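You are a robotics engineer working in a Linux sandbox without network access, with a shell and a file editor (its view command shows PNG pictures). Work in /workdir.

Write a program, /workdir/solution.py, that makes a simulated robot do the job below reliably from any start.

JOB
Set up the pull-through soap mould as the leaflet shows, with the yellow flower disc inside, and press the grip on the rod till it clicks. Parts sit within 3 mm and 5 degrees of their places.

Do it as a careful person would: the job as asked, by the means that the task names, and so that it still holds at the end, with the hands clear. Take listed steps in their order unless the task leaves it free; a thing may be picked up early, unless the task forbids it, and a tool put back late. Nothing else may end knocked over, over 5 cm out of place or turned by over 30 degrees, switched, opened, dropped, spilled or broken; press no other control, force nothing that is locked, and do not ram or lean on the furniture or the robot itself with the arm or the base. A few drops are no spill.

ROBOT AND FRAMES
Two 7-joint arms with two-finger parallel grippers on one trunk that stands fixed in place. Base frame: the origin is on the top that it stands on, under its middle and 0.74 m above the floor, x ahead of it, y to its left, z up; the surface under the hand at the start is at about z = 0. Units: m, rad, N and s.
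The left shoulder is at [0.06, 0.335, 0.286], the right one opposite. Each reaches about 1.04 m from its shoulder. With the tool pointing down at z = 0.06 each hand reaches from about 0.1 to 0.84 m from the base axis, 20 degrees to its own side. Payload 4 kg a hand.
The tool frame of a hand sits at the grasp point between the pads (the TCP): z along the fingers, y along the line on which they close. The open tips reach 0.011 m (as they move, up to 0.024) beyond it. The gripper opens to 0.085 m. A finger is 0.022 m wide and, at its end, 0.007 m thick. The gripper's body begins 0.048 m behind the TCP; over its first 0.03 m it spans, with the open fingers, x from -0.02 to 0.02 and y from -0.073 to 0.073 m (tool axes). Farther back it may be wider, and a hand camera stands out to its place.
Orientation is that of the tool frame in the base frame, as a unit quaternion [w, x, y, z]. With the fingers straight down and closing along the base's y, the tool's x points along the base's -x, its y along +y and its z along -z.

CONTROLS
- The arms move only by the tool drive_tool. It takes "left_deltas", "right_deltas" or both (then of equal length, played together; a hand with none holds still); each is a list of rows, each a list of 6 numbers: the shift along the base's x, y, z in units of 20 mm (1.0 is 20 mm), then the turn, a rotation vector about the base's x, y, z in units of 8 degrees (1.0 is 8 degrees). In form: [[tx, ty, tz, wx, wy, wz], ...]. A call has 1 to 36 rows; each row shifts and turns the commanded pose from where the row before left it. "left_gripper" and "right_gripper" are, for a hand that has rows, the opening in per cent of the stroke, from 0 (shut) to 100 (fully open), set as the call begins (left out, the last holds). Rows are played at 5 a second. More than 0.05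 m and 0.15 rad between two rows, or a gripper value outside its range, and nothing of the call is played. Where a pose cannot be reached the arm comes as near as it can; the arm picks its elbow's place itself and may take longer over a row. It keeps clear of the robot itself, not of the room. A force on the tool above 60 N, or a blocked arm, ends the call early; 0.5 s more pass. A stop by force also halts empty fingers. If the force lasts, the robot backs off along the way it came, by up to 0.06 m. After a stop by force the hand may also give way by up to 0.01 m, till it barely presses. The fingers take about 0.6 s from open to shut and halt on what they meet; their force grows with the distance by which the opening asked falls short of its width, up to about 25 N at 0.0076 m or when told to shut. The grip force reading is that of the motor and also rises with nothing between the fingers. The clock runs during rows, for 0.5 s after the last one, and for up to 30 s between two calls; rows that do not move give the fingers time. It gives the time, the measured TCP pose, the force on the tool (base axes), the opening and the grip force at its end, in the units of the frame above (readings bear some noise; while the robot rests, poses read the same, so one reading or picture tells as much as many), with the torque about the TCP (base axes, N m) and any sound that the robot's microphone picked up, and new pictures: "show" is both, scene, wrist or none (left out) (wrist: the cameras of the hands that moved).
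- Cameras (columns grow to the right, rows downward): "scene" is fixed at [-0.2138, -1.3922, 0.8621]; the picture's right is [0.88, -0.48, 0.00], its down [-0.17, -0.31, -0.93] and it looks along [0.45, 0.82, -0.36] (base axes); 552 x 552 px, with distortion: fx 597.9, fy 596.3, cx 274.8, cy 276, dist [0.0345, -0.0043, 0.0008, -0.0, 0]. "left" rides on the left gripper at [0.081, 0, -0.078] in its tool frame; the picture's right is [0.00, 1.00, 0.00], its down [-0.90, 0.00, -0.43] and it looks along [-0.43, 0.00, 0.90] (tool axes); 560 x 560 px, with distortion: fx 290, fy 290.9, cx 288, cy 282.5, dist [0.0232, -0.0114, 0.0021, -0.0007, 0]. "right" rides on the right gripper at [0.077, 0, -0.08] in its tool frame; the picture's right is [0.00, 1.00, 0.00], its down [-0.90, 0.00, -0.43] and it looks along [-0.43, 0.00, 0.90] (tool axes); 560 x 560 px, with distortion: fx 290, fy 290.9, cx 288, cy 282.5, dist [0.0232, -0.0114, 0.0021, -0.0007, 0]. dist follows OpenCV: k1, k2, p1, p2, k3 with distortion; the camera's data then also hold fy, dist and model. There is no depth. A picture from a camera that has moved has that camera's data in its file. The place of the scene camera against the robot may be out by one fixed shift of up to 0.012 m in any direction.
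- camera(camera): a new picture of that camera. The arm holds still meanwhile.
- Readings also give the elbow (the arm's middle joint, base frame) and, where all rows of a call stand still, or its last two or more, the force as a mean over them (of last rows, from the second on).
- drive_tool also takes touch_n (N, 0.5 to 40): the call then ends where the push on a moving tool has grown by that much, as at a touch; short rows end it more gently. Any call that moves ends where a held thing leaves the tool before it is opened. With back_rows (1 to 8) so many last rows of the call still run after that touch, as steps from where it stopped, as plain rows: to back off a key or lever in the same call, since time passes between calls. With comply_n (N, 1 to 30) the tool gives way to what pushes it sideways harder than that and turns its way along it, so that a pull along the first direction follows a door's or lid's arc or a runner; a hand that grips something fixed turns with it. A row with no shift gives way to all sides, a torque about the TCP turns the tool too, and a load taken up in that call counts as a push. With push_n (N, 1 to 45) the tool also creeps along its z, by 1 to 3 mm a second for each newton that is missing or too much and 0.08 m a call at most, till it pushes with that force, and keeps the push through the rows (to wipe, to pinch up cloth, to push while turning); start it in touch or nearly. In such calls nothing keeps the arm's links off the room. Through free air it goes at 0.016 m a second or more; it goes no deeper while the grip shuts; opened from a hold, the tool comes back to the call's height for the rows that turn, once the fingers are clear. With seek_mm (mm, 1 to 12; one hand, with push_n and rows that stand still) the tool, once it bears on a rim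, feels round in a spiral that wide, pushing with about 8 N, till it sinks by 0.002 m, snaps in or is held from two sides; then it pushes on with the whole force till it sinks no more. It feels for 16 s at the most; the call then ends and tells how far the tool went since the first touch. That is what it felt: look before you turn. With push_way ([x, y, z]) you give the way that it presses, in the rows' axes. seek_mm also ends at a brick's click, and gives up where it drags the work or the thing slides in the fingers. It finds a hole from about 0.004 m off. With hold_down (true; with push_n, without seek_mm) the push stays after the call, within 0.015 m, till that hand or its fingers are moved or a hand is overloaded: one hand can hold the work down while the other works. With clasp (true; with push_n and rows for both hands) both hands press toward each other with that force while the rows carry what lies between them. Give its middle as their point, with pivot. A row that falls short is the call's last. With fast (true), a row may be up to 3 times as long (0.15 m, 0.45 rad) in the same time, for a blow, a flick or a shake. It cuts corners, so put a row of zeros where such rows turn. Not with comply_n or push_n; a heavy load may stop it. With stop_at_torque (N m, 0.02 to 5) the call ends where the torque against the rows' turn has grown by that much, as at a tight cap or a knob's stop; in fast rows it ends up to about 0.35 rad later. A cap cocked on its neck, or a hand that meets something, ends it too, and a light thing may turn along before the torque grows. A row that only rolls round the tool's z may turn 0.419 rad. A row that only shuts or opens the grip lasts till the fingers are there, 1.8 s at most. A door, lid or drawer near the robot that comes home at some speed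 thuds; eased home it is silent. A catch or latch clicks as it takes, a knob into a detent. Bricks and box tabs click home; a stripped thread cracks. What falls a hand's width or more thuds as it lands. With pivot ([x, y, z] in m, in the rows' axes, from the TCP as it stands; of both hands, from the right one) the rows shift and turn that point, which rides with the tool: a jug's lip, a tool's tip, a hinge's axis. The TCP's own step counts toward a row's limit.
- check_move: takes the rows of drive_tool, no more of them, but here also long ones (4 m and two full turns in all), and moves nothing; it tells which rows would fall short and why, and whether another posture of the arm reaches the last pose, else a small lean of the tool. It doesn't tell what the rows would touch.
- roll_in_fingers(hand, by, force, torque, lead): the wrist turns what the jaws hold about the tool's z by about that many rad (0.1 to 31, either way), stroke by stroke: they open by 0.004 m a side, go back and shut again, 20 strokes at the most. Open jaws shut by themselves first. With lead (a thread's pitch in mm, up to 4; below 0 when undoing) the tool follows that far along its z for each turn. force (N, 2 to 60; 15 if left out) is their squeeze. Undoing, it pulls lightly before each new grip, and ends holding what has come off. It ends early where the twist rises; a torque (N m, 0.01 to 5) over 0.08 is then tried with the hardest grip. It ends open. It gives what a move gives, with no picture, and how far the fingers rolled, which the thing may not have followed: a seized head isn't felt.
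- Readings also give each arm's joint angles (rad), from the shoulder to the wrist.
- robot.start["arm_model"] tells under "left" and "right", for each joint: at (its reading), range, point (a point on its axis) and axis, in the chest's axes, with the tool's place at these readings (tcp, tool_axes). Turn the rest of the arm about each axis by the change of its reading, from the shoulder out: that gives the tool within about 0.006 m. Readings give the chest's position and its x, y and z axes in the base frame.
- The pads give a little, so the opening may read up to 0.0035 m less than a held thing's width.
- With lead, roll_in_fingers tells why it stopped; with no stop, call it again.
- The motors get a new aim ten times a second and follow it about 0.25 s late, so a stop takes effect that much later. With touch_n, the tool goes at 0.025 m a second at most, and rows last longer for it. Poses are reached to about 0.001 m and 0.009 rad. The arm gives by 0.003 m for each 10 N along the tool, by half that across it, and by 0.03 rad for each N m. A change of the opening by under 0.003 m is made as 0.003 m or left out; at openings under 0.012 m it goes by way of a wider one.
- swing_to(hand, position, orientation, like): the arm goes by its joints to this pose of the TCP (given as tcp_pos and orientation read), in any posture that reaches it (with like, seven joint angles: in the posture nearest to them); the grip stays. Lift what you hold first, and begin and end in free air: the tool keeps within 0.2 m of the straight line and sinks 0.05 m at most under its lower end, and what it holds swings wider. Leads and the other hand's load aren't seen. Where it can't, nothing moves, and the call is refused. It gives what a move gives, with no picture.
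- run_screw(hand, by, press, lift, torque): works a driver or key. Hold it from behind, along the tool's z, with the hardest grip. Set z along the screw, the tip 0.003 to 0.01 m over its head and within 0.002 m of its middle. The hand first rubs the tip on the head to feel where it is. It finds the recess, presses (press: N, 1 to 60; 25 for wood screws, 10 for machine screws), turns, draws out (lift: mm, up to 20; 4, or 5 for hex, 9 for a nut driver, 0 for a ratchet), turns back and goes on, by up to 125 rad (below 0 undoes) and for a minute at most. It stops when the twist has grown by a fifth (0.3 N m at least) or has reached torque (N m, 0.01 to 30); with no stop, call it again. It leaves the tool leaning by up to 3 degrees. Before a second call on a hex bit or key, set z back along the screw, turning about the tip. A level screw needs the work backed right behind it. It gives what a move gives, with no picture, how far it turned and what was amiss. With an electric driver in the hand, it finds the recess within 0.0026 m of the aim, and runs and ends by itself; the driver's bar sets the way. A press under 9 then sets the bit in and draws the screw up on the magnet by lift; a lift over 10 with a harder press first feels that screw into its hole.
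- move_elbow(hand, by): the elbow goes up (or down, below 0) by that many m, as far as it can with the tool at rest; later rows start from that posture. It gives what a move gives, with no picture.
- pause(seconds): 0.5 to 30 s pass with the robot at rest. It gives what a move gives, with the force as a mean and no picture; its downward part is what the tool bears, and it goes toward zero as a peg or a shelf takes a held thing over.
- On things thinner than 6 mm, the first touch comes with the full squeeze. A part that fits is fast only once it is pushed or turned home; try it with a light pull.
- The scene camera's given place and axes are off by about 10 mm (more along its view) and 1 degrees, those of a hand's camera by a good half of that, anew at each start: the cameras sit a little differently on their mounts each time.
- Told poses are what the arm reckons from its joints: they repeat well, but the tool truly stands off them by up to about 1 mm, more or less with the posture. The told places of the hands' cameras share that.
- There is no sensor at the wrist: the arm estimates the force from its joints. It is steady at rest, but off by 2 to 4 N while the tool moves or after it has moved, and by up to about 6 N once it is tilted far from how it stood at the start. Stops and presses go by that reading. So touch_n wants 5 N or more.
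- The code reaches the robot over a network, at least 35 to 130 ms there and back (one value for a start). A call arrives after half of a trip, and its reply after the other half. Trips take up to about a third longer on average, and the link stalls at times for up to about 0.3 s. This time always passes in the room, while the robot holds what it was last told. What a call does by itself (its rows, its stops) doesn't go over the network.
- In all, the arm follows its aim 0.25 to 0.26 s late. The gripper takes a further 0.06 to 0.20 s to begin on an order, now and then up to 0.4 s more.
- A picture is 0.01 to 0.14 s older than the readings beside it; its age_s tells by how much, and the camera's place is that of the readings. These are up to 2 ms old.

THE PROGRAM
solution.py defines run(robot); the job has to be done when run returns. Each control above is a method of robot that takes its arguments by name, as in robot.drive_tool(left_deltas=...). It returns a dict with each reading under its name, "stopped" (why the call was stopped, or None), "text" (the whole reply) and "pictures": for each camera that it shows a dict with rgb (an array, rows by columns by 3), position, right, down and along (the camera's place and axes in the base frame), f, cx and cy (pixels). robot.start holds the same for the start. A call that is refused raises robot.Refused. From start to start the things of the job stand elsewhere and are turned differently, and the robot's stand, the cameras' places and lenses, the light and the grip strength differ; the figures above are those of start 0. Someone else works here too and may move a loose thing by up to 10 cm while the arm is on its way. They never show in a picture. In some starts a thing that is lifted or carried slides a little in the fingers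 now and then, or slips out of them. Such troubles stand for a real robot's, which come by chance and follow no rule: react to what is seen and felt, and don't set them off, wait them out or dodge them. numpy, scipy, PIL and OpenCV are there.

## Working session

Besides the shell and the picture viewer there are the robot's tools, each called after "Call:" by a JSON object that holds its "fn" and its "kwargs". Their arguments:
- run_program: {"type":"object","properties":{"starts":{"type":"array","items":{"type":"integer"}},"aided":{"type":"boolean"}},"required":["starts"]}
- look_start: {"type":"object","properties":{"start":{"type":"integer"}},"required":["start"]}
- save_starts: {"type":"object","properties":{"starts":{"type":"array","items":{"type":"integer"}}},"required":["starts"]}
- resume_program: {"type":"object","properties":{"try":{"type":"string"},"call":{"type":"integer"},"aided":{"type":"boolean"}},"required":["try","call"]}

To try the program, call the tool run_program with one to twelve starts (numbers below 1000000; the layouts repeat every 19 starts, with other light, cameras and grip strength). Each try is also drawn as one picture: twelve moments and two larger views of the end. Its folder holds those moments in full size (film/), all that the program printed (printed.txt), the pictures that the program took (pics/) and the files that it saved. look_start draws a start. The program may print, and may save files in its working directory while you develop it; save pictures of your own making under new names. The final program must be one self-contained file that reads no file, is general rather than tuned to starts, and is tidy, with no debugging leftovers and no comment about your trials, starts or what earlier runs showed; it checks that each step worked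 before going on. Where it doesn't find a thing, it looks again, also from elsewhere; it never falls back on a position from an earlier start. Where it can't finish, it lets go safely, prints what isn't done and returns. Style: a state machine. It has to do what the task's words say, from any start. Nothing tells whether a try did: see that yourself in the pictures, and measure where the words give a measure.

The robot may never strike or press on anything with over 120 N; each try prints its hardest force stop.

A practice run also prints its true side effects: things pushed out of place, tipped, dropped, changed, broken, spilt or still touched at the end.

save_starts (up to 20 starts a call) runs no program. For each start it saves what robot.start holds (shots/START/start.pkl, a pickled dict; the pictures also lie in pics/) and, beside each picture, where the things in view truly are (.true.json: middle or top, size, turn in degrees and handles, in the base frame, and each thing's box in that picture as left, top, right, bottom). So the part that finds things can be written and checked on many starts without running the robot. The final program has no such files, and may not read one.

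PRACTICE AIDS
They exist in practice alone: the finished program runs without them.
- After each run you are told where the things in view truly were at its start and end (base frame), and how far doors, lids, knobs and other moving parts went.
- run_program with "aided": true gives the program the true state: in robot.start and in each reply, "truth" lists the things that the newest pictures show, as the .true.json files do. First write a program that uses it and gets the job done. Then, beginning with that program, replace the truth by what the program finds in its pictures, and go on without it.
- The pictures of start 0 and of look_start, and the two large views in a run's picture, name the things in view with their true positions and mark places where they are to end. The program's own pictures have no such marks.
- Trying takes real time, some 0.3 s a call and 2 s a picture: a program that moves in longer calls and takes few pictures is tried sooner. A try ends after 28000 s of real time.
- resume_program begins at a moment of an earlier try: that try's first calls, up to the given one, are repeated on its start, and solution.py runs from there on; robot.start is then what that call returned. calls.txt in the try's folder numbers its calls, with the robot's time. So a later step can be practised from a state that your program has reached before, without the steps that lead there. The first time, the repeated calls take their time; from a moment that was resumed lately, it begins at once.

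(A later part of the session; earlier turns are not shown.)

```bash
cd /workdir && cat src/c_fit.py src/b_shapes.py
```

```text
# ----------------------------------------------------------------------------
# Pictures, and fitting shapes to their edges
# ----------------------------------------------------------------------------

def hidden(eye, points, screens, bodies=()):
    """Which points lie behind one of the screens (blocks) or bodies."""
    rays, distance = unit(points - eye), np.linalg.norm(points - eye, axis=1)
    covered = np.zeros(len(points), bool)

    def passing(middle, radius):
        gap = norm(middle - eye)
        return np.flatnonzero(rays @ (middle - eye) >= (np.sqrt(gap ** 2 - radius ** 2) if gap > radius else -gap))

    for block in screens:
        near = passing(block.frame[:3, 3], norm(block.half) + MM)
        if len(near):
            entry = box_entry(apply(block.inward, eye), rays[near] @ block.frame[:3, :3], block.half + MM / 2)
            covered[near] |= entry < distance[near]
    for body in bodies:
        near = passing(body.middle, np.hypot(body.shape.radius, body.shape.height / 2))
        if len(near):
            entry = body.shape.hit(apply(inverse(body.pose), eye), rays[near] @ body.pose[:3, :3])
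            covered[near] |= entry < distance[near] - MM
    return covered


class Lens:
    """What a camera's data leave out: how it truly sits on its mount, and its colour cast."""

    def __init__(self):
        self.mount, self.cast = np.eye(4), np.zeros(2)


class View:
    """A hand camera's picture; screens are the blocks that hide things in it."""

    def __init__(self, picture, lens, screens):
        self.image = picture["rgb"].astype(np.float32)
        axes = np.stack([picture[k] for k in ("right", "down", "along")], axis=1)
        self.told = pose(picture["position"], Rotation.from_matrix(axes).as_matrix())
        self.matrix = np.array([[picture["f"], 0, picture["cx"]], [0, picture["fy"], picture["cy"]], [0, 0, 1]])
        self.distortion = np.array(picture["dist"], float)
        self.lens, self.screens, self.shift = lens, screens, np.zeros(3)
        logs = np.log(cv2.GaussianBlur(self.image, (0, 0), 0.8) + 8)
        self.tint, self.brightness = logs[..., ::2] - logs[..., 1:2], logs.mean(axis=2)
        self.grid = np.mgrid[2:self.image.shape[0]:4, 2:self.image.shape[1]:4][::-1].reshape(2, -1).T
        self.likenesses = {}

    @property
    def pose(self):
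        return shifted(self.told @ self.lens.mount, self.shift)

    def project(self, points):
        """Pixels of points; those far outside the field of view land outside the picture."""
        local = apply(inverse(self.pose), points)
        x, y = np.moveaxis(np.clip(local[..., :2] / np.maximum(local[..., 2:], 1e-6), -1.6, 1.6), -1, 0)
        k1, k2, p1, p2, k3 = self.distortion
        r = x * x + y * y
        gain = 1 + np.minimum(r, 2.5) * (k1 + np.minimum(r, 2.5) * (k2 + np.minimum(r, 2.5) * k3))
        bent = np.stack([x * gain + 2 * p1 * x * y + p2 * (r + 2 * x * x),
                         y * gain + p1 * (r + 2 * y * y) + 2 * p2 * x * y], axis=-1)
        return bent * np.diag(self.matrix)[:2] + self.matrix[:2, 2]

    def rays(self, pixels):
        flat = cv2.undistortPoints(np.array(pixels, float).reshape(-1, 1, 2), self.matrix, self.distortion)[:, 0]
        return unit(np.c_[flat, np.ones(len(flat))]) @ self.pose[:3, :3].T

    def within(self, pixels, margin=0):
        return ((pixels >= margin) & (pixels <= np.array(self.image.shape[1::-1]) - 1 - margin)).all(axis=-1)

    def hidden(self, points, others=()):
        return hidden(self.pose[:3, 3], points, self.screens, others)

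    def likeness(self, name):
        """How much each pixel looks like the thing, from 0 to 1."""
        if name not in self.likenesses:
            self.likenesses[name] = self.streaks() if name == "rod" else self.coloured(*COLOURS[name])
        return self.likenesses[name]

    def coloured(self, a, b, width, brightnesses):
        a, b = np.float32(a), np.float32(b)
        offset = self.tint - np.float32(self.lens.cast + a)
        share = np.clip(offset @ (b - a) / ((b - a) @ (b - a)), 0, 1)
        variance = width ** 2 + 2 * np.exp(-2 * self.brightness)
        square = ((offset - share[..., None] * (b - a)) ** 2).sum(axis=2) / variance
        beyond = (self.brightness - np.clip(self.brightness, *brightnesses)) / 0.15
        return np.minimum(1.3 * np.exp(-(square + beyond ** 2) / 2), 1)

    def streaks(self):
        """Thin stripes that are greyer than both their sides; that is how bright steel shows."""
        colour = np.linalg.norm(self.tint - np.float32(self.lens.cast), axis=2)
        around = cv2.morphologyEx(colour, cv2.MORPH_CLOSE, cv2.getStructuringElement(cv2.MORPH_ELLIPSE, (15, 15)))
        depth = (around - colour) / (around + 0.15) * (self.brightness > 3)
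        return np.clip((depth - np.maximum(0.15, 0.4 * cv2.dilate(depth, np.ones((7, 7))))) / 0.2, 0, 1)

    def votes(self, name, others=()):
        """How much each pixel speaks for the thing (1) or against it (-1); 0 where the bench is hidden."""
        eye, rays = self.pose[:3, 3], self.rays(self.grid)
        bench = eye + rays * ((0.012 - eye[2]) / np.minimum(rays[:, 2], -0.1))[:, None]
        seen = (rays[:, 2] < -0.1) & ~self.hidden(bench, others)
        seen = cv2.resize(seen.reshape(-1, len(np.unique(self.grid[:, 0]))).astype(np.float32), self.image.shape[1::-1])
        seen[[0, -1]] = seen[:, [0, -1]] = 0
        return (2 * self.likeness(name) - 1) * seen

    def balance(self):
        """Take the camera's colour cast from the kit's board, if enough of it shows."""
        green = np.mean(COLOURS["board"][:2], axis=0)
        below = self.grid[self.rays(self.grid)[:, 2] < -0.8]
        tints, cast = self.tint[below[:, 1], below[:, 0]] - green, np.zeros(2)
        for width in (0.15, 0.08, 0.05):
            near = np.linalg.norm(tints - cast, axis=1) < width
            if near.sum() < 300:
                return
            cast = np.median(tints[near], axis=0)
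        self.lens.cast = cast


def sample(image, pixels):
    flat = pixels.reshape(len(pixels), -1, 2).astype(np.float32)
    values = cv2.remap(image, flat, None, cv2.INTER_LINEAR, borderMode=cv2.BORDER_REPLICATE)
    return values.reshape(pixels.shape[:-1] + image.shape[2:])


class Body:
    """A shape at a pose, with a prior: where it is expected, and how surely along and about which axes."""

    def __init__(self, name, where, spread=(30, 30, 30), swing_spread=(30, 30, 30), axes=None):
        self.name, self.shape, self.pose = name, SHAPES[name], where.copy()
        self.support, self.seen = 0.0, 0
        self.expect(spread, swing_spread, axes)

    def expect(self, spread, swing_spread, axes=None):
        """Take the present pose as the expected one, give or take so many mm and degrees."""
        axes = np.eye(3) if axes is None else axes
        self.expected = self.pose.copy()
        self.certainty = np.zeros((6, 6))
        self.certainty[:3, :3] = axes / (np.array(spread) * MM) ** 2 @ axes.T
        self.certainty[3:, 3:] = axes / np.radians(swing_spread) ** 2 @ axes.T
        return self

    @property
    def place(self):
        return self.pose[:3, 3]

    @property
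    def axis(self):
        return self.pose[:3, 2]

    @property
    def tilt(self):
        return angle(self.axis, UP)

    @property
    def middle(self):
        return self.at(self.shape.height / 2)

    @property
    def lowest(self):
        return apply(self.pose, self.shape.skin)[:, 2].min()

    @property
    def evidence(self):
        """How much the edges that were found outweigh those that were missed."""
        return self.seen * (self.support - 0.25)

    @property
    def reversed(self):
        """The pose with the ends changed round."""
        return self.pose @ pose(UP * self.shape.height, about("x", 180))

    def at(self, height):
        return self.place + height * self.axis

    def edges(self, view, others=(), pitch=3.0):
        """The visible edge points, their pixels and normals, and the pixels that they move per m."""
        eye = view.pose[:3, 3]
        distance = norm(self.middle - eye)
        if not view.within(view.project(apply(self.pose, self.shape.skin))).any():
            return None
        points, tangents = self.shape.edges(apply(inverse(self.pose), eye), pitch * distance / view.matrix[0, 0])
        points, tangents = apply(self.pose, points), tangents @ self.pose[:3, :3].T
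        moved = view.project(points + 1e-4 * np.vstack([np.zeros(3), np.eye(3)])[:, None])
        pixels, slopes = moved[0], (moved[1:] - moved[0]) / 1e-4
        along = np.einsum("nk,knj->nj", tangents, slopes)
        normals = unit(along)[:, ::-1] * [1, -1]
        keep = view.within(pixels, 4) & (np.linalg.norm(along, axis=1) * distance > 0.15 * view.matrix[0, 0])
        keep[keep] = ~view.hidden(points[keep], [b for b in others if b.name != self.name])
        if keep.sum() < 8:
            return None
        return points[keep], pixels[keep], normals[keep], np.einsum("nj,knj->nk", normals, slopes)[keep]

    def match(self, view, pixels, normals, reach):
        """Along each normal, the offset in pixels of the picture's matching edge, and its weight from 0 to 1.

        An edge has to show the body's colour on the sides where the body lies, unless it is the shiny rod.
        With a long reach, all points first vote on a common shift.
        """
        steps = np.arange(-reach - 2, reach + 2.01, 0.5)
        line = pixels[:, None] + normals[:, None] * steps[:, None]
        aside = (normals[:, ::-1] * [1, -1])[:, None, None] * np.array([-1.2, 0, 1.2])[:, None]
        colours = sample(view.image, line[:, :, None] + aside).mean(axis=2)
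        slope = np.linalg.norm(colours[:, 4:-2] - colours[:, 2:-4], axis=2) / (25 + colours.mean(axis=(1, 2)))[:, None]
        before, here, after = slope[:, :-2], slope[:, 1:-1], slope[:, 2:]
        steps = steps[4:-4]

        like = sample(view.likeness(self.name), line)
        rays = view.rays(np.vstack([pixels - 1.5 * normals, pixels + 1.5 * normals])) @ self.pose[:3, :3]
        inside = np.isfinite(self.shape.hit(apply(inverse(self.pose), view.pose[:3, 3]), rays)).reshape(2, -1, 1)
        like = np.stack([np.maximum(like[:, :-8], like[:, 1:-7]), np.maximum(like[:, 8:], like[:, 7:-1])])
        least = 0.85 * (self.name == "rod")
        agreement = np.where(inside, np.maximum(0.3 + 0.7 * like, least), 1 - 0.7 * like).prod(axis=0)
        clear = np.where((here >= before) & (here > after), np.clip((here - 0.015) / 0.07, 0, 1), 0) * agreement

        common = np.zeros(len(pixels))
        if reach > 3:
            shifts = np.mgrid[-reach:reach + 1, -reach:reach + 1].reshape(2, -1).T
            shifts = shifts[np.linalg.norm(shifts, axis=1) <= reach]
            blurred = cv2.blur(cv2.dilate(clear, np.ones((1, 3))), (3, 1))
            columns = np.round(2 * (normals @ shifts.T + reach)).astype(int)
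            votes = np.take_along_axis(blurred, columns, axis=1).sum(axis=0)
            common = normals @ shifts[np.argmax(votes * (1 - 0.2 * np.linalg.norm(shifts, axis=1) / reach))]
        window = min(reach, 3)
        merit = clear * (0.15 + here) * np.exp(-((steps - common[:, None]) / window) ** 2)
        best = np.arange(len(pixels)), merit.argmax(axis=1)
        bend = np.minimum(before[best] - 2 * here[best] + after[best], -1e-9)
        offset = steps[best[1]] + np.clip(0.25 * (before[best] - after[best]) / bend, -0.25, 0.25)
        return offset, clear[best] / (1 + ((offset - common) / (0.35 * window)) ** 2)


def fit(bodies, views, reaches=(5, 3, 2, 2), others=(), lenses=(), play=0.0):
    """Move the bodies till their edges lie on those of the views.

    The mounts of the given lenses are corrected along with them, and each view
    may shift by about play (m). Each body's support becomes the share of its
    visible edges that was found.
    """
    first_view, first_mount = 6 * len(bodies), 6 * len(bodies) + 3 * len(views)
    size = first_mount + 6 * len(lenses)
    for reach in reaches:
        matrix, vector = np.zeros((size, size)), np.zeros(size)

        def prior(first, certainty, error):
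            span = slice(first, first + len(error))
            matrix[span, span] += certainty
            vector[span] += certainty @ error

        for i, body in enumerate(bodies):
            prior(6 * i, body.certainty, np.r_[body.expected[:3, 3] - body.place,
                                               rotation_vector(body.expected[:3, :3] @ body.pose[:3, :3].T)])
            found = [np.zeros(0)]
            for j, view in enumerate(views):
                edges = body.edges(view, [*bodies, *others], 3 if reach <= 3 else 4.5)
                if edges is None:
                    continue
                points, pixels, normals, slopes = edges
                offset, weight = body.match(view, pixels, normals, reach)
                found.append(weight)
                weight = weight * weight.mean()
                columns = [np.arange(6) + 6 * i, np.arange(3) + first_view + 3 * j]
                blocks = [slopes, np.cross(points - body.place, slopes), -slopes]
                if view.lens in lenses:
                    camera = view.pose
                    columns.append(np.arange(6) + first_mount + 6 * lenses.index(view.lens))
                    blocks += [-slopes @ camera[:3, :3], -np.cross(points - camera[:3, 3], slopes) @ camera[:3, :3]]
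                columns, jacobian = np.concatenate(columns), np.hstack(blocks)
                matrix[np.ix_(columns, columns)] += jacobian.T * weight @ jacobian
                vector[columns] += jacobian.T @ (weight * offset)
            found = np.concatenate(found)
            body.support, body.seen = found.sum() / max(len(found), 20), len(found)
        for j, view in enumerate(views):
            prior(first_view + 3 * j, np.eye(3) / max(play, 1e-6) ** 2, -view.shift)
        for k, lens in enumerate(lenses):
            prior(first_mount + 6 * k, np.diag(1 / np.repeat([6 * MM, 0.012], 3) ** 2),
                  -np.r_[lens.mount[:3, 3], rotation_vector(lens.mount[:3, :3])])
        step = np.linalg.solve(matrix, vector)
        for i, body in enumerate(bodies):
            change = step[6 * i:][:6]
            body.pose = pose(body.place + change[:3], rotation(change[3:]) @ body.pose[:3, :3])
        for j, view in enumerate(views):
            view.shift = view.shift + step[first_view + 3 * j:][:3]
        for k, lens in enumerate(lenses):
            change = step[first_mount + 6 * k:][:6]
            lens.mount = lens.mount @ pose(change[:3], rotation(change[3:]))
    for view in views:
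        view.shift = np.zeros(3)


def fit_among(body, trials, views, others, favour=0.01):
    """Fit the body from whichever of the trial poses agrees best with the views.

    The first is the likeliest, and is favoured by that share of its edges.
    """
    rivals = [copy.copy(body) for _ in trials]
    for rival, where in zip(rivals, trials):
        rival.pose = rival.expected = where
    first = rivals[0]
    for reaches, kept in (((6, 3), 3), ((4, 3, 2, 2), 1)):
        for rival in rivals:
            fit([rival], views, reaches, others, play=MM)
        rivals = sorted(rivals, key=lambda rival: -rival.evidence - favour * rival.seen * (rival is first))[:kept]
    vars(body).update(vars(rivals[0]))


def fit_ends(rod, views, others):
    """Slide the rod along its fitted axis, either way round, to where its head and its tip show; then fit it again."""
    def merit(where):
        rival = copy.copy(rod)
        rival.pose = where
        fit([rival], views, (2,), others)
        return rival.seen * (rival.support - 0.3) - 100 * norm(apply(where, UP * rod.shape.height / 2) - rod.middle)

    trials = [end @ pose(UP * by) for end in (rod.pose, rod.reversed) for by in np.arange(-0.06, 0.061, 0.002)]
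    rod.pose = rod.expected = max(trials, key=merit)
    fit([rod], views, (3, 2, 2), others, play=MM)


# ----------------------------------------------------------------------------
# The things' shapes and colours
# ----------------------------------------------------------------------------

def box_entry(origin, rays, half):
    """The multiple of each ray at which it enters a box about zero; infinite where it misses."""
    a, b = (-half - origin) / (rays + 1e-12), (half - origin) / (rays + 1e-12)
    enter, leave = np.minimum(a, b).max(axis=-1), np.maximum(a, b).min(axis=-1)
    return np.where((enter < leave) & (enter > 0), enter, np.inf)


class Shape:
    """A solid turned about z from outlines of (radius, height), and a plate between two corners; all in mm."""

    def __init__(self, *outlines, plate=None):
        rings = [np.array(o, float) * MM for o in outlines] or [np.zeros((0, 2))]
        self.a = np.vstack(rings)
        self.b = np.vstack([np.roll(r, -1, axis=0) for r in rings])
        self.plate = None if plate is None else np.array(plate) * MM
        self.skin = self.surface(0.015, 12)
        self.height, self.radius = self.skin[:, 2].max(), np.hypot(*self.skin[:, :2].T).max()

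    def surface(self, pitch, spokes, inset=0.0):
        """Points on the outer walls and the plate, so many m inside them."""
        ring = np.array([heading(a) for a in np.arange(spokes) * 360 / spokes])
        points = [ring * (r - min(inset, r)) + z * UP for a, b in zip(self.a, self.b) if b[1] > a[1]
                  for r, z in np.linspace(a, b, int((b[1] - a[1]) / pitch) + 2)]
        if self.plate is not None:
            half = np.ptp(self.plate, axis=0) / 2
            pitch = max(pitch, half.max() / 6)
            points.append(box_points(pose(self.plate.mean(axis=0)), np.maximum(half - inset, 0), pitch))
        return np.vstack(points)

    def hit(self, origin, rays):
        """The least multiple of each ray from the origin that meets the solid."""
        (r0, z0), (r1, z1) = self.a.T, self.b.T
        dr, dz = r1 - r0, z1 - z0
        flat = np.abs(dz) < 1e-9
        slope = dr / np.where(flat, 1, dz)
        at_origin = r0 + slope * (origin[2] - z0)
        d = rays[:, :, None]
        a = d[:, 0] ** 2 + d[:, 1] ** 2 - (slope * d[:, 2]) ** 2
        b = origin[0] * d[:, 0] + origin[1] * d[:, 1] - at_origin * slope * d[:, 2]
        c = origin[0] ** 2 + origin[1] ** 2 - at_origin ** 2
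        with np.errstate(invalid="ignore", divide="ignore"):
            root = np.sqrt(b * b - a * c)
            t = np.where(flat, (z0 - origin[2]) / d[:, 2], np.stack([(-b - root) / a, (-b + root) / a]))
            share = np.where(flat, (np.hypot(origin[0] + t * d[:, 0], origin[1] + t * d[:, 1]) - r0) / dr,
                             (origin[2] + t * d[:, 2] - z0) / dz)
        first = np.where((share >= 0) & (share <= 1) & (t > 0), t, np.inf).min(axis=(0, 2), initial=np.inf)
        if self.plate is not None:
            first = np.minimum(first, box_entry(origin - self.plate.mean(axis=0), rays, np.ptp(self.plate, axis=0) / 2))
        return first

    def edges(self, eye, pitch):
        """Points and tangents of the creases and contours that an eye at this place sees."""
        points, tangents = [], []

        def line(u, v):
            n = int(norm(v - u) / pitch)
            points.append(u + (v - u) * ((np.arange(n) + 0.5) / max(n, 1))[:, None])
            tangents.append(np.tile(unit(v - u), (n, 1)))

        for (r, z), (r1, z1) in zip(self.a, self.b):
            if r > 0:
                t = np.linspace(0, 2 * np.pi, max(8, int(2 * np.pi * r / pitch)), endpoint=False)
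                points.append(np.stack([r * np.cos(t), r * np.sin(t), np.full(len(t), z)], axis=1))
                tangents.append(np.stack([-np.sin(t), np.cos(t), 0 * t], axis=1))
            if z1 > z:
                cosine = (r + (r1 - r) / (z1 - z) * (eye[2] - z)) / max(np.hypot(*eye[:2]), 1e-9)
                for side in (-1, 1) if abs(cosine) < 1 else ():
                    out = heading(bearing(eye) + side * np.degrees(np.arccos(cosine)))
                    line(r * out + z * UP, r1 * out + z1 * UP)
        if self.plate is not None:
            for u, v in itertools.combinations(np.array(list(itertools.product(*self.plate.T))), 2):
                if (u == v).sum() == 2:
                    line(u, v)
        points, tangents = np.vstack(points), np.vstack(tangents)
        distance = np.linalg.norm(points - eye, axis=1)
        seen = self.hit(eye, (points - eye) / distance[:, None]) > distance - 0.3 * MM
        return points[seen], tangents[seen]


DISC = Shape([(3.4, 0), (7.5, 0), (7.5, 17), (3.4, 17)], [(19.2, 0), (21.5, 0), (21.5, 3), (19.2, 3)])
SHAPES = {
    "foot": Shape([(0, 24), (42.3, 25), (42.3, 37), (30.6, 37), (29.5, 25), (0, 25)],
                  plate=[(-55, -55, 3), (55, 55, 25)]),
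    "cap": Shape([(0, 0), (28.4, 0), (28.5, 28), (26.6, 28), (25.5, 7), (8.6, 7), (8.6, 3.5), (0, 3.5)]),
    "rod": Shape([(0, 0), (7.8, 0), (8, 4), (3, 4), (3, 183.7), (1.7, 186), (0, 186)]),
    "disc": DISC,
    "pipe": Shape([(22.5, 0), (24.9, 0), (24.9, 120), (22.5, 120)]),
    "collar": Shape([(26, 0), (28.7, 0), (28.7, 17), (11.7, 17), (10.4, 12), (26, 12)]),
    "spout": Shape([(7.5, 0), (9.6, 0), (10, 14), (15, 14), (15, 16.5), (13.2, 16.5), (28, 37.6), (28, 47),
                    (26, 47), (26, 38), (7.5, 16.5)]),
    "grip": Shape([(4.5, 0), (8, 0), (11, 12), (11, 21), (8, 25), (0, 25), (0, 15), (3.2, 15), (3.2, 2)]),
    "star": DISC,
    "wheel": DISC,
    "board": Shape(plate=[(-130, -290, 8.6), (130, 290, 9)]),
    "leaflet": Shape(plate=[(0, -210, 0), (0.4, 210, 325)]),
}
BOARD_TOP = 0.009
LEAFLET_SLOPE = 35.5

# Each colour is a stretch in (log red/green, log blue/green), with its width and its range of log brightness.
COLOURS = {
    "foot": ((0.36, -0.23), (0.65, -0.6), 0.05, (3, 6)),
    "cap": ((0.62, -0.1), (1.3, -0.3), 0.1, (2, 6)),
    "disc": ((0.14, -0.65), (0.27, -1.9), 0.09, (3, 6)),
    "pipe": ((0.0, -0.05), (0.06, -0.14), 0.04, (3.4, 6)),
    "collar": ((-0.01, 0.01), (-0.06, -0.02), 0.03, (2, 4.65)),
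    "spout": ((-0.5, -0.1), (-1.3, -0.1), 0.09, (2, 6)),
    "grip": ((0.22, -0.16), (0.28, -0.27), 0.03, (3, 4.55)),
    "star": ((-0.28, 0.2), (-0.9, 0.6), 0.09, (3, 6)),
    "wheel": ((0.08, 0.25), (0.4, 0.8), 0.09, (3, 6)),
    "board": ((-0.235, -0.1), (-0.205, -0.1), 0.04, (3.5, 6)),
    "leaflet": ((0.0, -0.04), (0.04, -0.08), 0.04, (4.5, 6)),
}
```

```bash
cd /workdir && cat src/e_plan.py src/d_find.py
```

```text
# ----------------------------------------------------------------------------
# Obstacles and paths
# ----------------------------------------------------------------------------

class Block:
    """A box as an obstacle; extra is clearance that it asks for beyond the usual."""

    def __init__(self, frame, half, extra=0.0):
        self.frame, self.inward, self.half, self.extra = frame, inverse(frame), np.array(half), extra

    @classmethod
    def between(cls, low, high, frame=np.eye(4), extra=0.0):
        low, high = np.array(low), np.array(high)
        return cls(frame @ pose((low + high) / 2), (high - low) / 2, extra)

    def distance(self, points):
        over = np.abs(apply(self.inward, points)) - self.half
        return np.linalg.norm(np.maximum(over, 0), axis=-1) + np.minimum(over.max(axis=-1), 0) - self.extra


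class Drum:
    """A cylinder along the z of its frame as an obstacle."""

    def __init__(self, frame, radius, low, high, extra=0.0):
        self.inward = inverse(frame @ pose(UP * (low + high) / 2))
        self.radius, self.half, self.extra = radius, (high - low) / 2, extra

    def distance(self, points):
        local = apply(self.inward, points)
        out, over = np.hypot(local[..., 0], local[..., 1]) - self.radius, np.abs(local[..., 2]) - self.half
        return np.hypot(np.maximum(out, 0), np.maximum(over, 0)) + np.minimum(np.maximum(out, over), 0) - self.extra


class Balls:
    """An arm's links as an obstacle."""

    def __init__(self, centres, radii):
        self.centres, self.radii = centres, radii

    def distance(self, points):
        square = (points ** 2).sum(axis=-1)[..., None] - 2 * points @ self.centres.T + (self.centres ** 2).sum(axis=-1)
        return (np.sqrt(np.maximum(square, 0)) - self.radii).min(axis=-1)


def solids(body, extra=0.0):
    """A body as obstacles."""
    shape = body.shape
    drums = [Drum(body.pose, r * MM, low * MM, high * MM, extra)
             for r, low, high in DRUMS.get(body.name, [(shape.radius / MM, 0, shape.height / MM)])]
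    return drums if shape.plate is None else drums + [Block.between(*shape.plate, body.pose, extra)]


def hand_points(opening, pitch):
    """Points on the hand's surface in the tool frame."""
    return np.vstack([box_points(frame, half, pitch * (1 if half.min() < 0.012 else 1.6))
                      for frame, half in hand_boxes(opening)])


def clearances(obstacles, tools, points):
    """For each tool pose and each obstacle, the least distance of the tool's points from it, up to 5 cm."""
    placed = points @ tools[:, :3, :3].transpose(0, 2, 1) + tools[:, None, :3, 3]
    middle = (points.min(axis=0) + points.max(axis=0)) / 2
    bound = np.linalg.norm(points - middle, axis=1).max()
    middles = tools[:, :3, :3] @ middle + tools[:, :3, 3]
    least = np.full((len(tools), len(obstacles)), 0.05)
    for k, obstacle in enumerate(obstacles):
        near = obstacle.distance(middles) < bound + 0.05
        if near.any():
            least[near, k] = obstacle.distance(placed[near]).min(axis=1, initial=0.05)
    return least


def clearance(obstacles, tools, points):
    return clearances(obstacles, tools, points).min(axis=1, initial=0.05)


class Space:
    """Tells how much room one arm has, with its hand and load, among given obstacles."""

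    def __init__(self, kinematics, obstacles, points):
        self.kinematics, self.obstacles, self.points = kinematics, obstacles, points
        self.pedestal = pedestal(kinematics)

    def link_rooms(self, q):
        """For each posture, the links' distances from each obstacle, the pedestal and the hand; and the tool poses."""
        tools, centres, radii = self.kinematics.links(q)
        hand = np.concatenate([tools[:, None, :3, 3] + tools[:, None, :3, :3] @ p
                               for p in ([0, 0, -0.02], [0.06, 0, -0.1], [0, 0, -0.1])], axis=1)
        rooms = [(obstacle.distance(centres) - radii).min(axis=1) for obstacle in self.obstacles] + [
            (self.pedestal.distance(centres[:, 12:]) - radii[12:]).min(axis=1),
            np.linalg.norm(hand[:, :, None] - centres[:, None, :7], axis=3).min(axis=(1, 2)) - 0.11]
        return np.transpose(rooms), tools

    def rooms(self, q):
        """For each posture, the links' and the hand's distances from each obstacle."""
        rooms, tools = self.link_rooms(q)
        return np.hstack([rooms, clearances(self.obstacles + [self.pedestal], tools, self.points)])

    def hand_room(self, tools):
        return clearance(self.obstacles + [self.pedestal], tools, self.points)

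    def options(self, runs, penalty=0.0):
        """The ways in which the arm can follow one of the runs of tool poses, best first."""
        kinematics = self.kinematics
        hand_room = np.full(len(runs), np.inf)
        for step in reversed(range(runs.shape[1])):
            free = hand_room > MM
            hand_room[free] = np.minimum(hand_room[free], self.hand_room(runs[free, step]))
        free = np.flatnonzero(hand_room > MM)
        q, index, swivel = kinematics.solve(runs[free, 0])
        if not len(q):
            return []
        index = free[index]
        first = q = kinematics.follow(q, runs[index, 0])[0]
        good, slack, room = np.ones(len(q), bool), np.full(len(q), 0.4), np.full(len(q), 0.04)
        for step in range(runs.shape[1]):
            q, reached = kinematics.follow(q, runs[index, step], 3)
            good &= reached
            slack, room = np.minimum(slack, kinematics.slack(q)), np.minimum(room, self.link_rooms(q)[0].min(axis=1))
        cost = ((penalty + 100 * np.maximum(0.015 - hand_room, 0))[index]
                + 40 * (0.04 - room) + 5 * (0.4 - slack) + np.abs(swivel) / 80)
        good &= (slack > 0.1) & (room > 0.01)
        return [Option(cost[i], index[i], first[i]) for i in np.argsort(cost) if good[i]]

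    def path(self, start, options):
        """One of the best options, and postures that lead to it by free straight lines in joint space; or None.

        Trees grow from both ends. With time they take in worse options, and pass closer to the obstacles.
        Near an end, the path may be as close to each obstacle as that end is.
        """
        free = self.rooms(np.array([option.posture for option in options[:500]])).min(axis=1) > -0.002
        options = list(itertools.compress(options, free))
        options = options[:10] + options[10:40:3] + options[40:400:12]
        ends = np.array([start] + [option.posture for option in options])
        rooms_at_ends, margin = self.rooms(ends), 0.02

        def free_part(a, b):
            line = np.linspace(a, b, int(effort(b - a) / 0.025) + 2)
            for first in range(1, len(line), 12):
                piece = line[first:first + 12]
                needed = (rooms_at_ends - 0.002 + 0.08 * effort(piece[:, None] - ends)[..., None]).min(axis=1)
                blocked = np.flatnonzero((self.rooms(piece) < np.minimum(needed, margin)).any(axis=1))
                if len(blocked):
                    return line[1:first + blocked[0] - 1], False
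            return line[1:], True

        def grow(tree, aim):
            route = tree[effort(np.array([route[-1] for route in tree]) - aim).argmin()]
            line, whole = free_part(route[-1], aim)
            for q in line[::-8][::-1]:
                route = route + [q]
                tree.append(route)
            return route, whole

        outward, inward, waiting = [[start]], [], list(options)
        for step in range(600 if options else 0):
            margin = max(0.02 - step / 15000, 0.008)
            while waiting and waiting[0].cost < options[0].cost + 1 + (step / 60) ** 2:
                option = waiting.pop(0)
                inward.append([option, option.posture])
                if free_part(start, option.posture)[1]:
                    return option, [start, option.posture]
            tree, other = (inward, outward) if step % 2 else (outward, inward)
            near = grow(tree, self.beside(tree[RANDOM.integers(len(tree))][-1]))[0]
            far, met = grow(other, near[-1])
            if met:
                (option, *back), route = (near, far) if step % 2 else (far, near)
                route, short = route[1:] + back[-2::-1], [start]
                while route:
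                    reach = next(k for k in reversed(range(len(route))) if not k or free_part(short[-1], route[k])[1])
                    short, route = short + [route[reach]], route[reach + 1:]
                return option, short
        return None

    def beside(self, q):
        """A random posture near this one: with the joints moved anyhow, or with the tool mainly shifted up and back."""
        tool = self.kinematics.forward(q[None])[0][0]
        if RANDOM.random() < 0.3:
            q = q + RANDOM.normal(0, 0.1, 7) / JOINT_WEIGHT
        else:
            goal = shifted(tool, RANDOM.normal(0.04 * (UP - tool[:3, 2]), 0.07))
            q = self.kinematics.follow(q[None] + RANDOM.normal(0, 0.15, 7), goal[None], 2)[0][0]
        return np.clip(q, *self.kinematics.limits.T + [[0.08], [-0.08]])


Option = collections.namedtuple("Option", "cost index posture")
JOINT_WEIGHT = np.array([0.35, 0.45, 0.3, 0.4, 0.25, 0.3, 0.1])
DRUMS = {"foot": [(42.3, 0, 38)], "rod": [(8, 0, 4), (3, 0, 186)],
         "spout": [(10, 0, 14), (15, 14, 20), (21, 20, 28), (28, 28, 47)],
         **{name: [(21.5, 0, 3), (7.5, 0, 17)] for name in ("disc", "star", "wheel")}}


def effort(change):
    """About how far a change of the joint angles moves the arm, in m."""
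    return np.abs(change) @ JOINT_WEIGHT


def columns(options):
    """The options' costs, indices and postures as arrays."""
    return (np.array(column) for column in zip(*options))


def pedestal(kinematics):
    return Drum(pose(kinematics.shoulder * [1, 1, 0]), 0.048, 0, 0.3)


def standing_things(leaflet):
    """The robot's mast and the leaflet's stand; leaflet is the sheet's frame at the middle of its lower edge."""
    return [Block.between((-0.12, -0.045, 0), (0.08, 0.045, 0.14)),
            Block.between((-0.03, -0.03, 0), (0.03, 0.03, 0.85), pose((0, 0, 0.1), about("y", -11)), extra=0.005),
            Block.between((-0.006, -0.22, 0), (0.2, 0.22, 0.335), leaflet)]


def room(leaflet):
    """The bench, the shelf above it and the furniture around it."""
    shelf = leaflet[0, 3] - 0.045
    return [Block.between((-2, -2, -1), (2, 2, 0)),
            Block.between((shelf, -2, 0.6), (2, 2, 2)),
            Block.between((shelf, -2, 0.48), (2, -0.38, 2)),
            Block.between((shelf, 0.62, 0.48), (2, 2, 2)),
            Block.between((shelf + 0.22, -2, 0), (2, 2, 2)),
            Block.between((-2, -2, 0), (-0.35, 2, 2)),
            Block.between((-2, 0.71, 0), (2, 2, 2)),
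            Block.between((-2, -2, 0), (2, -0.46, 0.22))]


def fixtures(board):
    """The kit's board, with the rod's cradle and the ring on it; board is the frame under the board's middle."""
    return [Block.between((-0.13, -0.29, -0.1), (0.13, 0.29, BOARD_TOP), board),
            Drum(board @ pose((-0.02, -0.22, 0)), 0.0185, 0, 0.025, 0.002),
            *(Block(board @ pose((0.094, y, 0.019)), (0.012, 0.005, 0.019), 0.002) for y in (-0.1165, -0.244))]


# ----------------------------------------------------------------------------
# Finding things
# ----------------------------------------------------------------------------

BENCH = ((0.04, 0.66), (-0.44, 0.68))
FOUND = 0.3         # the share of a thing's edges that has to show
# The tilts, in degrees, at which each thing can come to rest.
RESTS = {"cap": (0, 90, 180), "disc": (0, 20, 135, 180), "pipe": (0, 90), "collar": (0, 20, 90, 180),
         "spout": (0, 63, 180), "grip": (0, 82, 180)}


class Outline:
    """Tells how much of a thing's colour its outline takes in, less the other colours, at poses near a first one."""

    def __init__(self, body, views, votes, margin):
        self.shape, self.sights = body.shape, []
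        for view, image in zip(views, votes):
            eye = view.pose[:3, 3]
            scale = view.matrix[0, 0] / norm(body.middle - eye)
            pixels = view.project(apply(body.pose, body.shape.skin))
            low = np.maximum(pixels.min(axis=0) - margin * scale, 0)
            high = np.minimum(pixels.max(axis=0) + margin * scale, image.shape[::-1])
            if (high - low).min() > 5:
                step = np.sqrt((high - low).prod() / (5000 if body.name in ("rod", "board", "leaflet") else 700))
                grid = np.mgrid[low[0]:high[0]:step, low[1]:high[1]:step].reshape(2, -1).T
                weights = sample(image, grid[:, None])[:, 0] * (step / scale) ** 2
                if weights.any():
                    self.sights.append((eye, view.rays(grid[weights != 0]), weights[weights != 0]))

    def area(self, where):
        return sum(weights[np.isfinite(self.shape.hit(apply(inverse(where), eye), rays @ where[:3, :3]))].sum()
                   for eye, rays, weights in self.sights)

    def settle(self, body, step):
        """Slide and turn the body to the best pose, by first steps of so many m; gives the area.

        Only the rod may also rise and tip.
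        """
        middle, first = body.middle, body.pose
        arm = max(body.shape.radius, body.shape.height / 2)
        count = 5 if body.name == "rod" else 2 if body.shape.plate is None and not round(body.tilt) % 180 else 3

        def placed(values):
            x, y, turn, z, tip = np.pad(values, (0, 5 - count))
            axes = rotation((turn * UP + tip * np.cross(UP, first[:3, 2])) / arm)
            return pose(middle + [x, y, z], axes) @ shifted(first, -middle)

        options = {"initial_simplex": step * np.eye(count + 1, count, -1),
                   "xatol": step / 8, "fatol": np.inf, "maxfev": 25 * count}
        best = minimize(lambda x: -self.area(placed(x)), np.zeros(count), method="Nelder-Mead", options=options)
        body.pose = placed(best.x)
        return -best.fun


def find_sheet(name, views):
    """The board or the leaflet, or None."""
    slope = about("y", LEAFLET_SLOPE * (name == "leaflet"))
    body = Body(name, pose((0.4, 0.1, 0), slope))
    outline = Outline(body, views, [view.votes(name) for view in views], 1.0)
    places = np.mgrid[0.2:0.7:0.1, -0.2:0.5:0.1, 0:1].reshape(3, -1).T
    body.pose = max((pose(place, slope) for place in places), key=outline.area)
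    if max(outline.settle(body, step) for step in (0.04, 0.01)) < 0.02:
        return None
    fit([body.expect((30, 30, 0.1), (0.01, 0.01, 5))], views, (12, 6, 3), play=0.008)
    return body


def attitudes(name):
    """The ways in which a thing may stand or lie, in groups that look alike."""
    if name == "foot":
        return [[about("z", yaw) for yaw in range(0, 90, 10)]]
    step = 12 if name == "pipe" else 30
    return [[about("z", yaw) @ about("y", tilt) for yaw in range(0, 360 if tilt % 180 else 1, step)]
            for tilt in RESTS.get(name, (0,))]


def tally(views, images, places):
    """For each row of places, the mean of each view's image there, summed over the views."""
    chunks = np.array_split(places, len(places) // 30000 + 1)
    return np.concatenate([sum(sample(image, view.project(chunk)).mean(axis=1) for image, view in zip(images, views))
                           for chunk in chunks])


def spread(images, size):
    return [cv2.dilate(image, np.ones((size, size))) for image in images]


def guesses(name, views, votes, levels):
    """A few poses for each way of resting on the given levels at which the thing's colour fills its shape."""
    shape = SHAPES[name]
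    grid = np.mgrid[slice(*BENCH[0], 0.005), slice(*BENCH[1], 0.005), 0:1].reshape(3, -1).T
    points = np.unique((shape.surface(0.012, 6, 0.003) - UP * shape.height / 2).round(3), axis=0)
    narrow, wide, found = spread(votes, 3), spread(votes, 15), []
    for group in attitudes(name):
        resting = -((shape.skin - UP * shape.height / 2) @ group[0].T)[:, 2].min() + 0.004 * (name == "foot")
        middles = np.vstack([grid + UP * (resting + level) for level in levels])
        strength = tally(views, wide, middles[:, None])
        likely = np.argsort(-strength)[:900]
        middles = middles[likely[strength[likely] > 0]]
        if not len(middles):
            continue
        scores = np.array([tally(views, narrow, middles[:, None] + points @ axes.T) for axes in group])
        for _ in range(2):
            turn, place = np.unravel_index(scores.argmax(), scores.shape)
            if scores[turn, place] < -0.4 * len(views):
                break
            found.append(Body(name, pose(middles[place] - group[turn][:, 2] * shape.height / 2, group[turn])))
            near = np.linalg.norm(middles - middles[place], axis=1) < max(0.02, shape.height / 4)
            alike = np.array([axes[:, 2] @ group[turn][:, 2] > 0.5 for axes in group])
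            scores[np.ix_(alike, near)] = -np.inf
    return found


def rod_guesses(views, votes):
    """Poses, lying or leaning and either way round, at which the rod would follow a streak in all views."""
    half = SHAPES["rod"].height / 2
    grid = np.mgrid[slice(*BENCH[0], 0.004), slice(*BENCH[1], 0.004), 0.003:0.08:0.004].reshape(3, -1).T
    likely = grid[np.argsort(-tally(views, spread(votes, 3), grid[:, None]))[:1000]]
    middles, aims = RANDOM.choice(likely, (2, 30000)) + RANDOM.normal(0, MM, (2, 30000, 3))
    axes, found = unit(aims - middles), []
    lines = middles[:, None] + axes[:, None] * np.linspace(-half, half, 30)[:, None]
    scores = np.where(lines[..., 2].min(axis=1) > -0.003, tally(views, votes, lines), -np.inf)
    while scores.max() > 0 and len(found) < 6:
        middle, axis = middles[scores.argmax()], axes[scores.argmax()]
        found += [Body("rod", pose(middle - half * way, about("z", bearing(way)) @ about("y", angle(way, UP))))
                  for way in (axis, -axis)]
        scores[np.linalg.norm(np.cross(middles - middle, axis), axis=1) < 0.01] = -np.inf
    return found


def best_views(body, views, count):
    """The views that show most of the body."""
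    points = apply(body.pose, body.shape.skin[::5])

    def merit(view):
        shown = view.within(view.project(points), 5) & ~view.hidden(points)
        return shown.mean() / norm(view.pose[:3, 3] - body.middle) ** 0.5

    return sorted(views, key=merit, reverse=True)[:count]


def sketches(name, views, others=(), levels=(0, BOARD_TOP)):
    """The likeliest poses of a thing by its colour and outline alone, best first."""
    votes = [view.votes(name, others) for view in views]
    bodies = rod_guesses(views, votes) if name == "rod" else guesses(name, views, votes, levels)
    areas = [Outline(body, views, votes, 0.012).settle(body, 0.003 if name == "rod" else 0.006) for body in bodies]
    return [bodies[i] for i in np.argsort(areas)[::-1][:6] if areas[i] >= min(max(areas) / 2, max(areas) - 0.001)]


def find(name, views, others, fixed):
    """The thing as the views show it, on the bench and outside the fixed obstacles; or None."""
    trials = sketches(name, views, others)
    for body in trials:
        best = best_views(body, views, 4)
        fit([body.expect((12, 12, 5), (15, 15, 15))], best, (7, 5, 3, 2, 2), others, play=MM)
        if name == "rod":
            fit_ends(body, best, others)
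    possible = [body for body in trials
                if body.lowest > -0.003 and all(block.distance(body.middle) > 0 for block in fixed)]
    return max((body for body in possible if body.support > FOUND and body.evidence > 8), default=None,
               key=lambda body: body.evidence * (1.3 if body.tilt < 30 else 1))
```

```bash
cd /workdir && cat dev_resume.py; echo -----; cat dev_stub.py; echo -----; cat ed.py; echo ----; cat t33.py; echo ----; cat t43.py; ls -la /tmp/c137.pkl; ls runs | tail -12; cat runs/050_start137/printed.txt; sed -n 140,175p runs/050_start137/calls.txt | cut -c1-220
```

```text
import sys; sys.path.insert(0,'/workdir')
from dbg import *
import os,glob
@quiet
def run(robot):
    robot=Spy(robot); hook(robot,dump=True)
    path,stop=open('/workdir/resume.txt').read().split()
    job,state=load(robot,path)
    if stop!='-':
        f=job.choose
        def choose():
            if len(job.stack)>=int(stop) and job.checked: return None
            return f()
        job.choose=choose
    run_from(job,state)
-----
import sys; sys.path.insert(0,'/workdir')
from dbg import *
@quiet
def run(robot):
    robot=Spy(robot); hook(robot,dump=True); Job(robot).run()
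-----
def sub(path,a,b,n=1):
    s=open(path).read(); assert s.count(a)==n,(path,a,s.count(a)); open(path,'w').write(s.replace(a,b))
def between(path,a,b,new):
    s=open(path).read(); i=s.index(a); j=s.index(b,i+1) if b else len(s); open(path,'w').write(s[:i]+new+s[j:])
A,B,C,D,E,F,G,H=('/workdir/src/'+n+'.py' for n in('a_base','b_shapes','c_fit','d_find','e_plan','f_hand','g_cell','h_job'))
----
import sys; sys.path.insert(0,'/workdir')
import core,json,glob,pickle
from core import *
from dv import draw
np.set_printoptions(suppress=True,linewidth=200,precision=4)
def views_of(run,names,lenses):
    out=[]
    for n in names:
        p=json.load(open('/workdir/runs/%s/pics/%s.json'%(run,n))); p['rgb']=cv2.imread('/workdir/runs/%s/pics/%s.png'%(run,n))[...,::-1]
        side=n.split('_')[1]; ax=np.stack([p[k] for k in('right','down','along')],axis=1)
        cam=pose(p['position'],ax); mount=pose(CAMERA_PLACE+[0.002,0,0.001],np.stack([[0,1,0],np.cross(CAMERA_VIEW,[0,1,0]),CAMERA_VIEW],axis=1))
        tool=cam@inverse(mount)
        scr=[b for b in (Block(tool@f,h) for f,h in hand_boxes(0.085)) if b.distance(cam[:3,3])>0.025]
        out.append(View(p,lenses[side],scr))
    return out
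def calibrated(run):
    lenses={s:Lens() for s in SIDES}
    first=views_of(run,['000_left','000_right'],lenses)
    for v in first: v.balance()
    names=sorted(p.split('/')[-1][:-4] for p in glob.glob('/workdir/runs/%s/pics/*.png'%run))[3:11]
    c=Cell.__new__(Cell); c.things,c.lost={},list(THINGS); c.hands=[type('H',(),{'lens':lenses[s]}) for s in SIDES]
    c.board,c.leaflet=(find_sheet(n,first) for n in('board','leaflet'))
    c.calibrate(views_of(run,names,lenses)); return c,lenses
if __name__=='__main__':
    c,lenses=calibrated('037_start116'); pickle.dump((lenses,{n:b.pose for n,b in c.things.items()}),open('/tmp/c116.pkl','wb')); print(c.things['foot'].place)
----
from t33 import *
run='050_start137'
c,lenses=calibrated(run); pickle.dump((lenses,{n:b.pose for n,b in c.things.items()}),open('/tmp/c137.pkl','wb')); foot=c.things['foot']; print(foot.place)
for names in (['184_left','188_left'],['200_left','205_left'],['218_left','222_left']):
    views=views_of(run,names,lenses); b=Body('pipe',foot.pose@pose(UP*(0.216+0.025))); b.expect((5,5,10),(5,5,5))
    fit_among(b,[shifted(b.pose,[x,y,-z]) for z in np.arange(0,0.05,0.008) for x in (-.01,0,.01) for y in (-.01,0,.01)],views,[])
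    print(names,(b.place-foot.at(0.241))*1000,b.tilt,b.support,b.seen)
ims=[cv2.imread('/workdir/runs/%s/pics/%s.png'%(run,n)) for n in ('167_right','172_right','176_right')]
cv2.imwrite('/tmp/v.png',np.hstack(ims+[draw(views[1],[b],1.5,b.middle)]))
-rw-r--r-- 1 agent agent 2113 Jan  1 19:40 /tmp/c137.pkl
048_start134
049_start134
050_start125
050_start128
050_start129
050_start130
050_start131
050_start133
050_start135
050_start136
050_start137
050_start153
aim (pipe): the pipe cannot be made out in the hand
aim (pipe): the pipe cannot be made out in the hand
aim (pipe): the rod is not where it was
inspect (disc): the disc does not show in the mould
inspect (disc): the disc does not show in the mould
search (disc): the disc is nowhere to be seen
search (disc): the disc is nowhere to be seen
search (disc): the disc is nowhere to be seen
search (disc): the disc is nowhere to be seen
search (disc): the disc is nowhere to be seen
search (disc): the disc is nowhere to be seen
search (disc): the disc is nowhere to be seen
search (disc): the disc is nowhere to be seen
search (disc): the disc is nowhere to be seen
search (disc): the disc is nowhere to be seen
Not done: the rod, disc, pipe, collar, spout, grip.
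140 320.7 s camera
141 324.3 s drive_tool
142 328.3 s swing_to
143 332.3 s swing_to
144 332.4 s camera
145 334.6 s drive_tool
146 334.7 s camera
147 336.3 s drive_tool
148 336.4 s camera
149 337.2 s drive_tool
150 338.6 s drive_tool
151 340.8 s drive_tool
152 344.6 s swing_to
153 345.9 s swing_to
154 351.8 s swing_to
155 351.9 s camera
156 354.6 s swing_to
157 357.3 s swing_to
158 360.1 s swing_to
159 360.1 s camera
160 360.2 s camera
161 361.7 s drive_tool
162 362.4 s drive_tool
163 363.2 s drive_tool
164 366.1 s swing_to
165 368.8 s swing_to
166 371.5 s swing_to
167 372.5 s drive_tool
168 373.9 s swing_to
169 382.5 s swing_to
170 382.6 s camera
171 385.6 s swing_to
172 388.4 s swing_to
173 391.2 s swing_to
174 391.2 s camera
175 391.4 s camera
```

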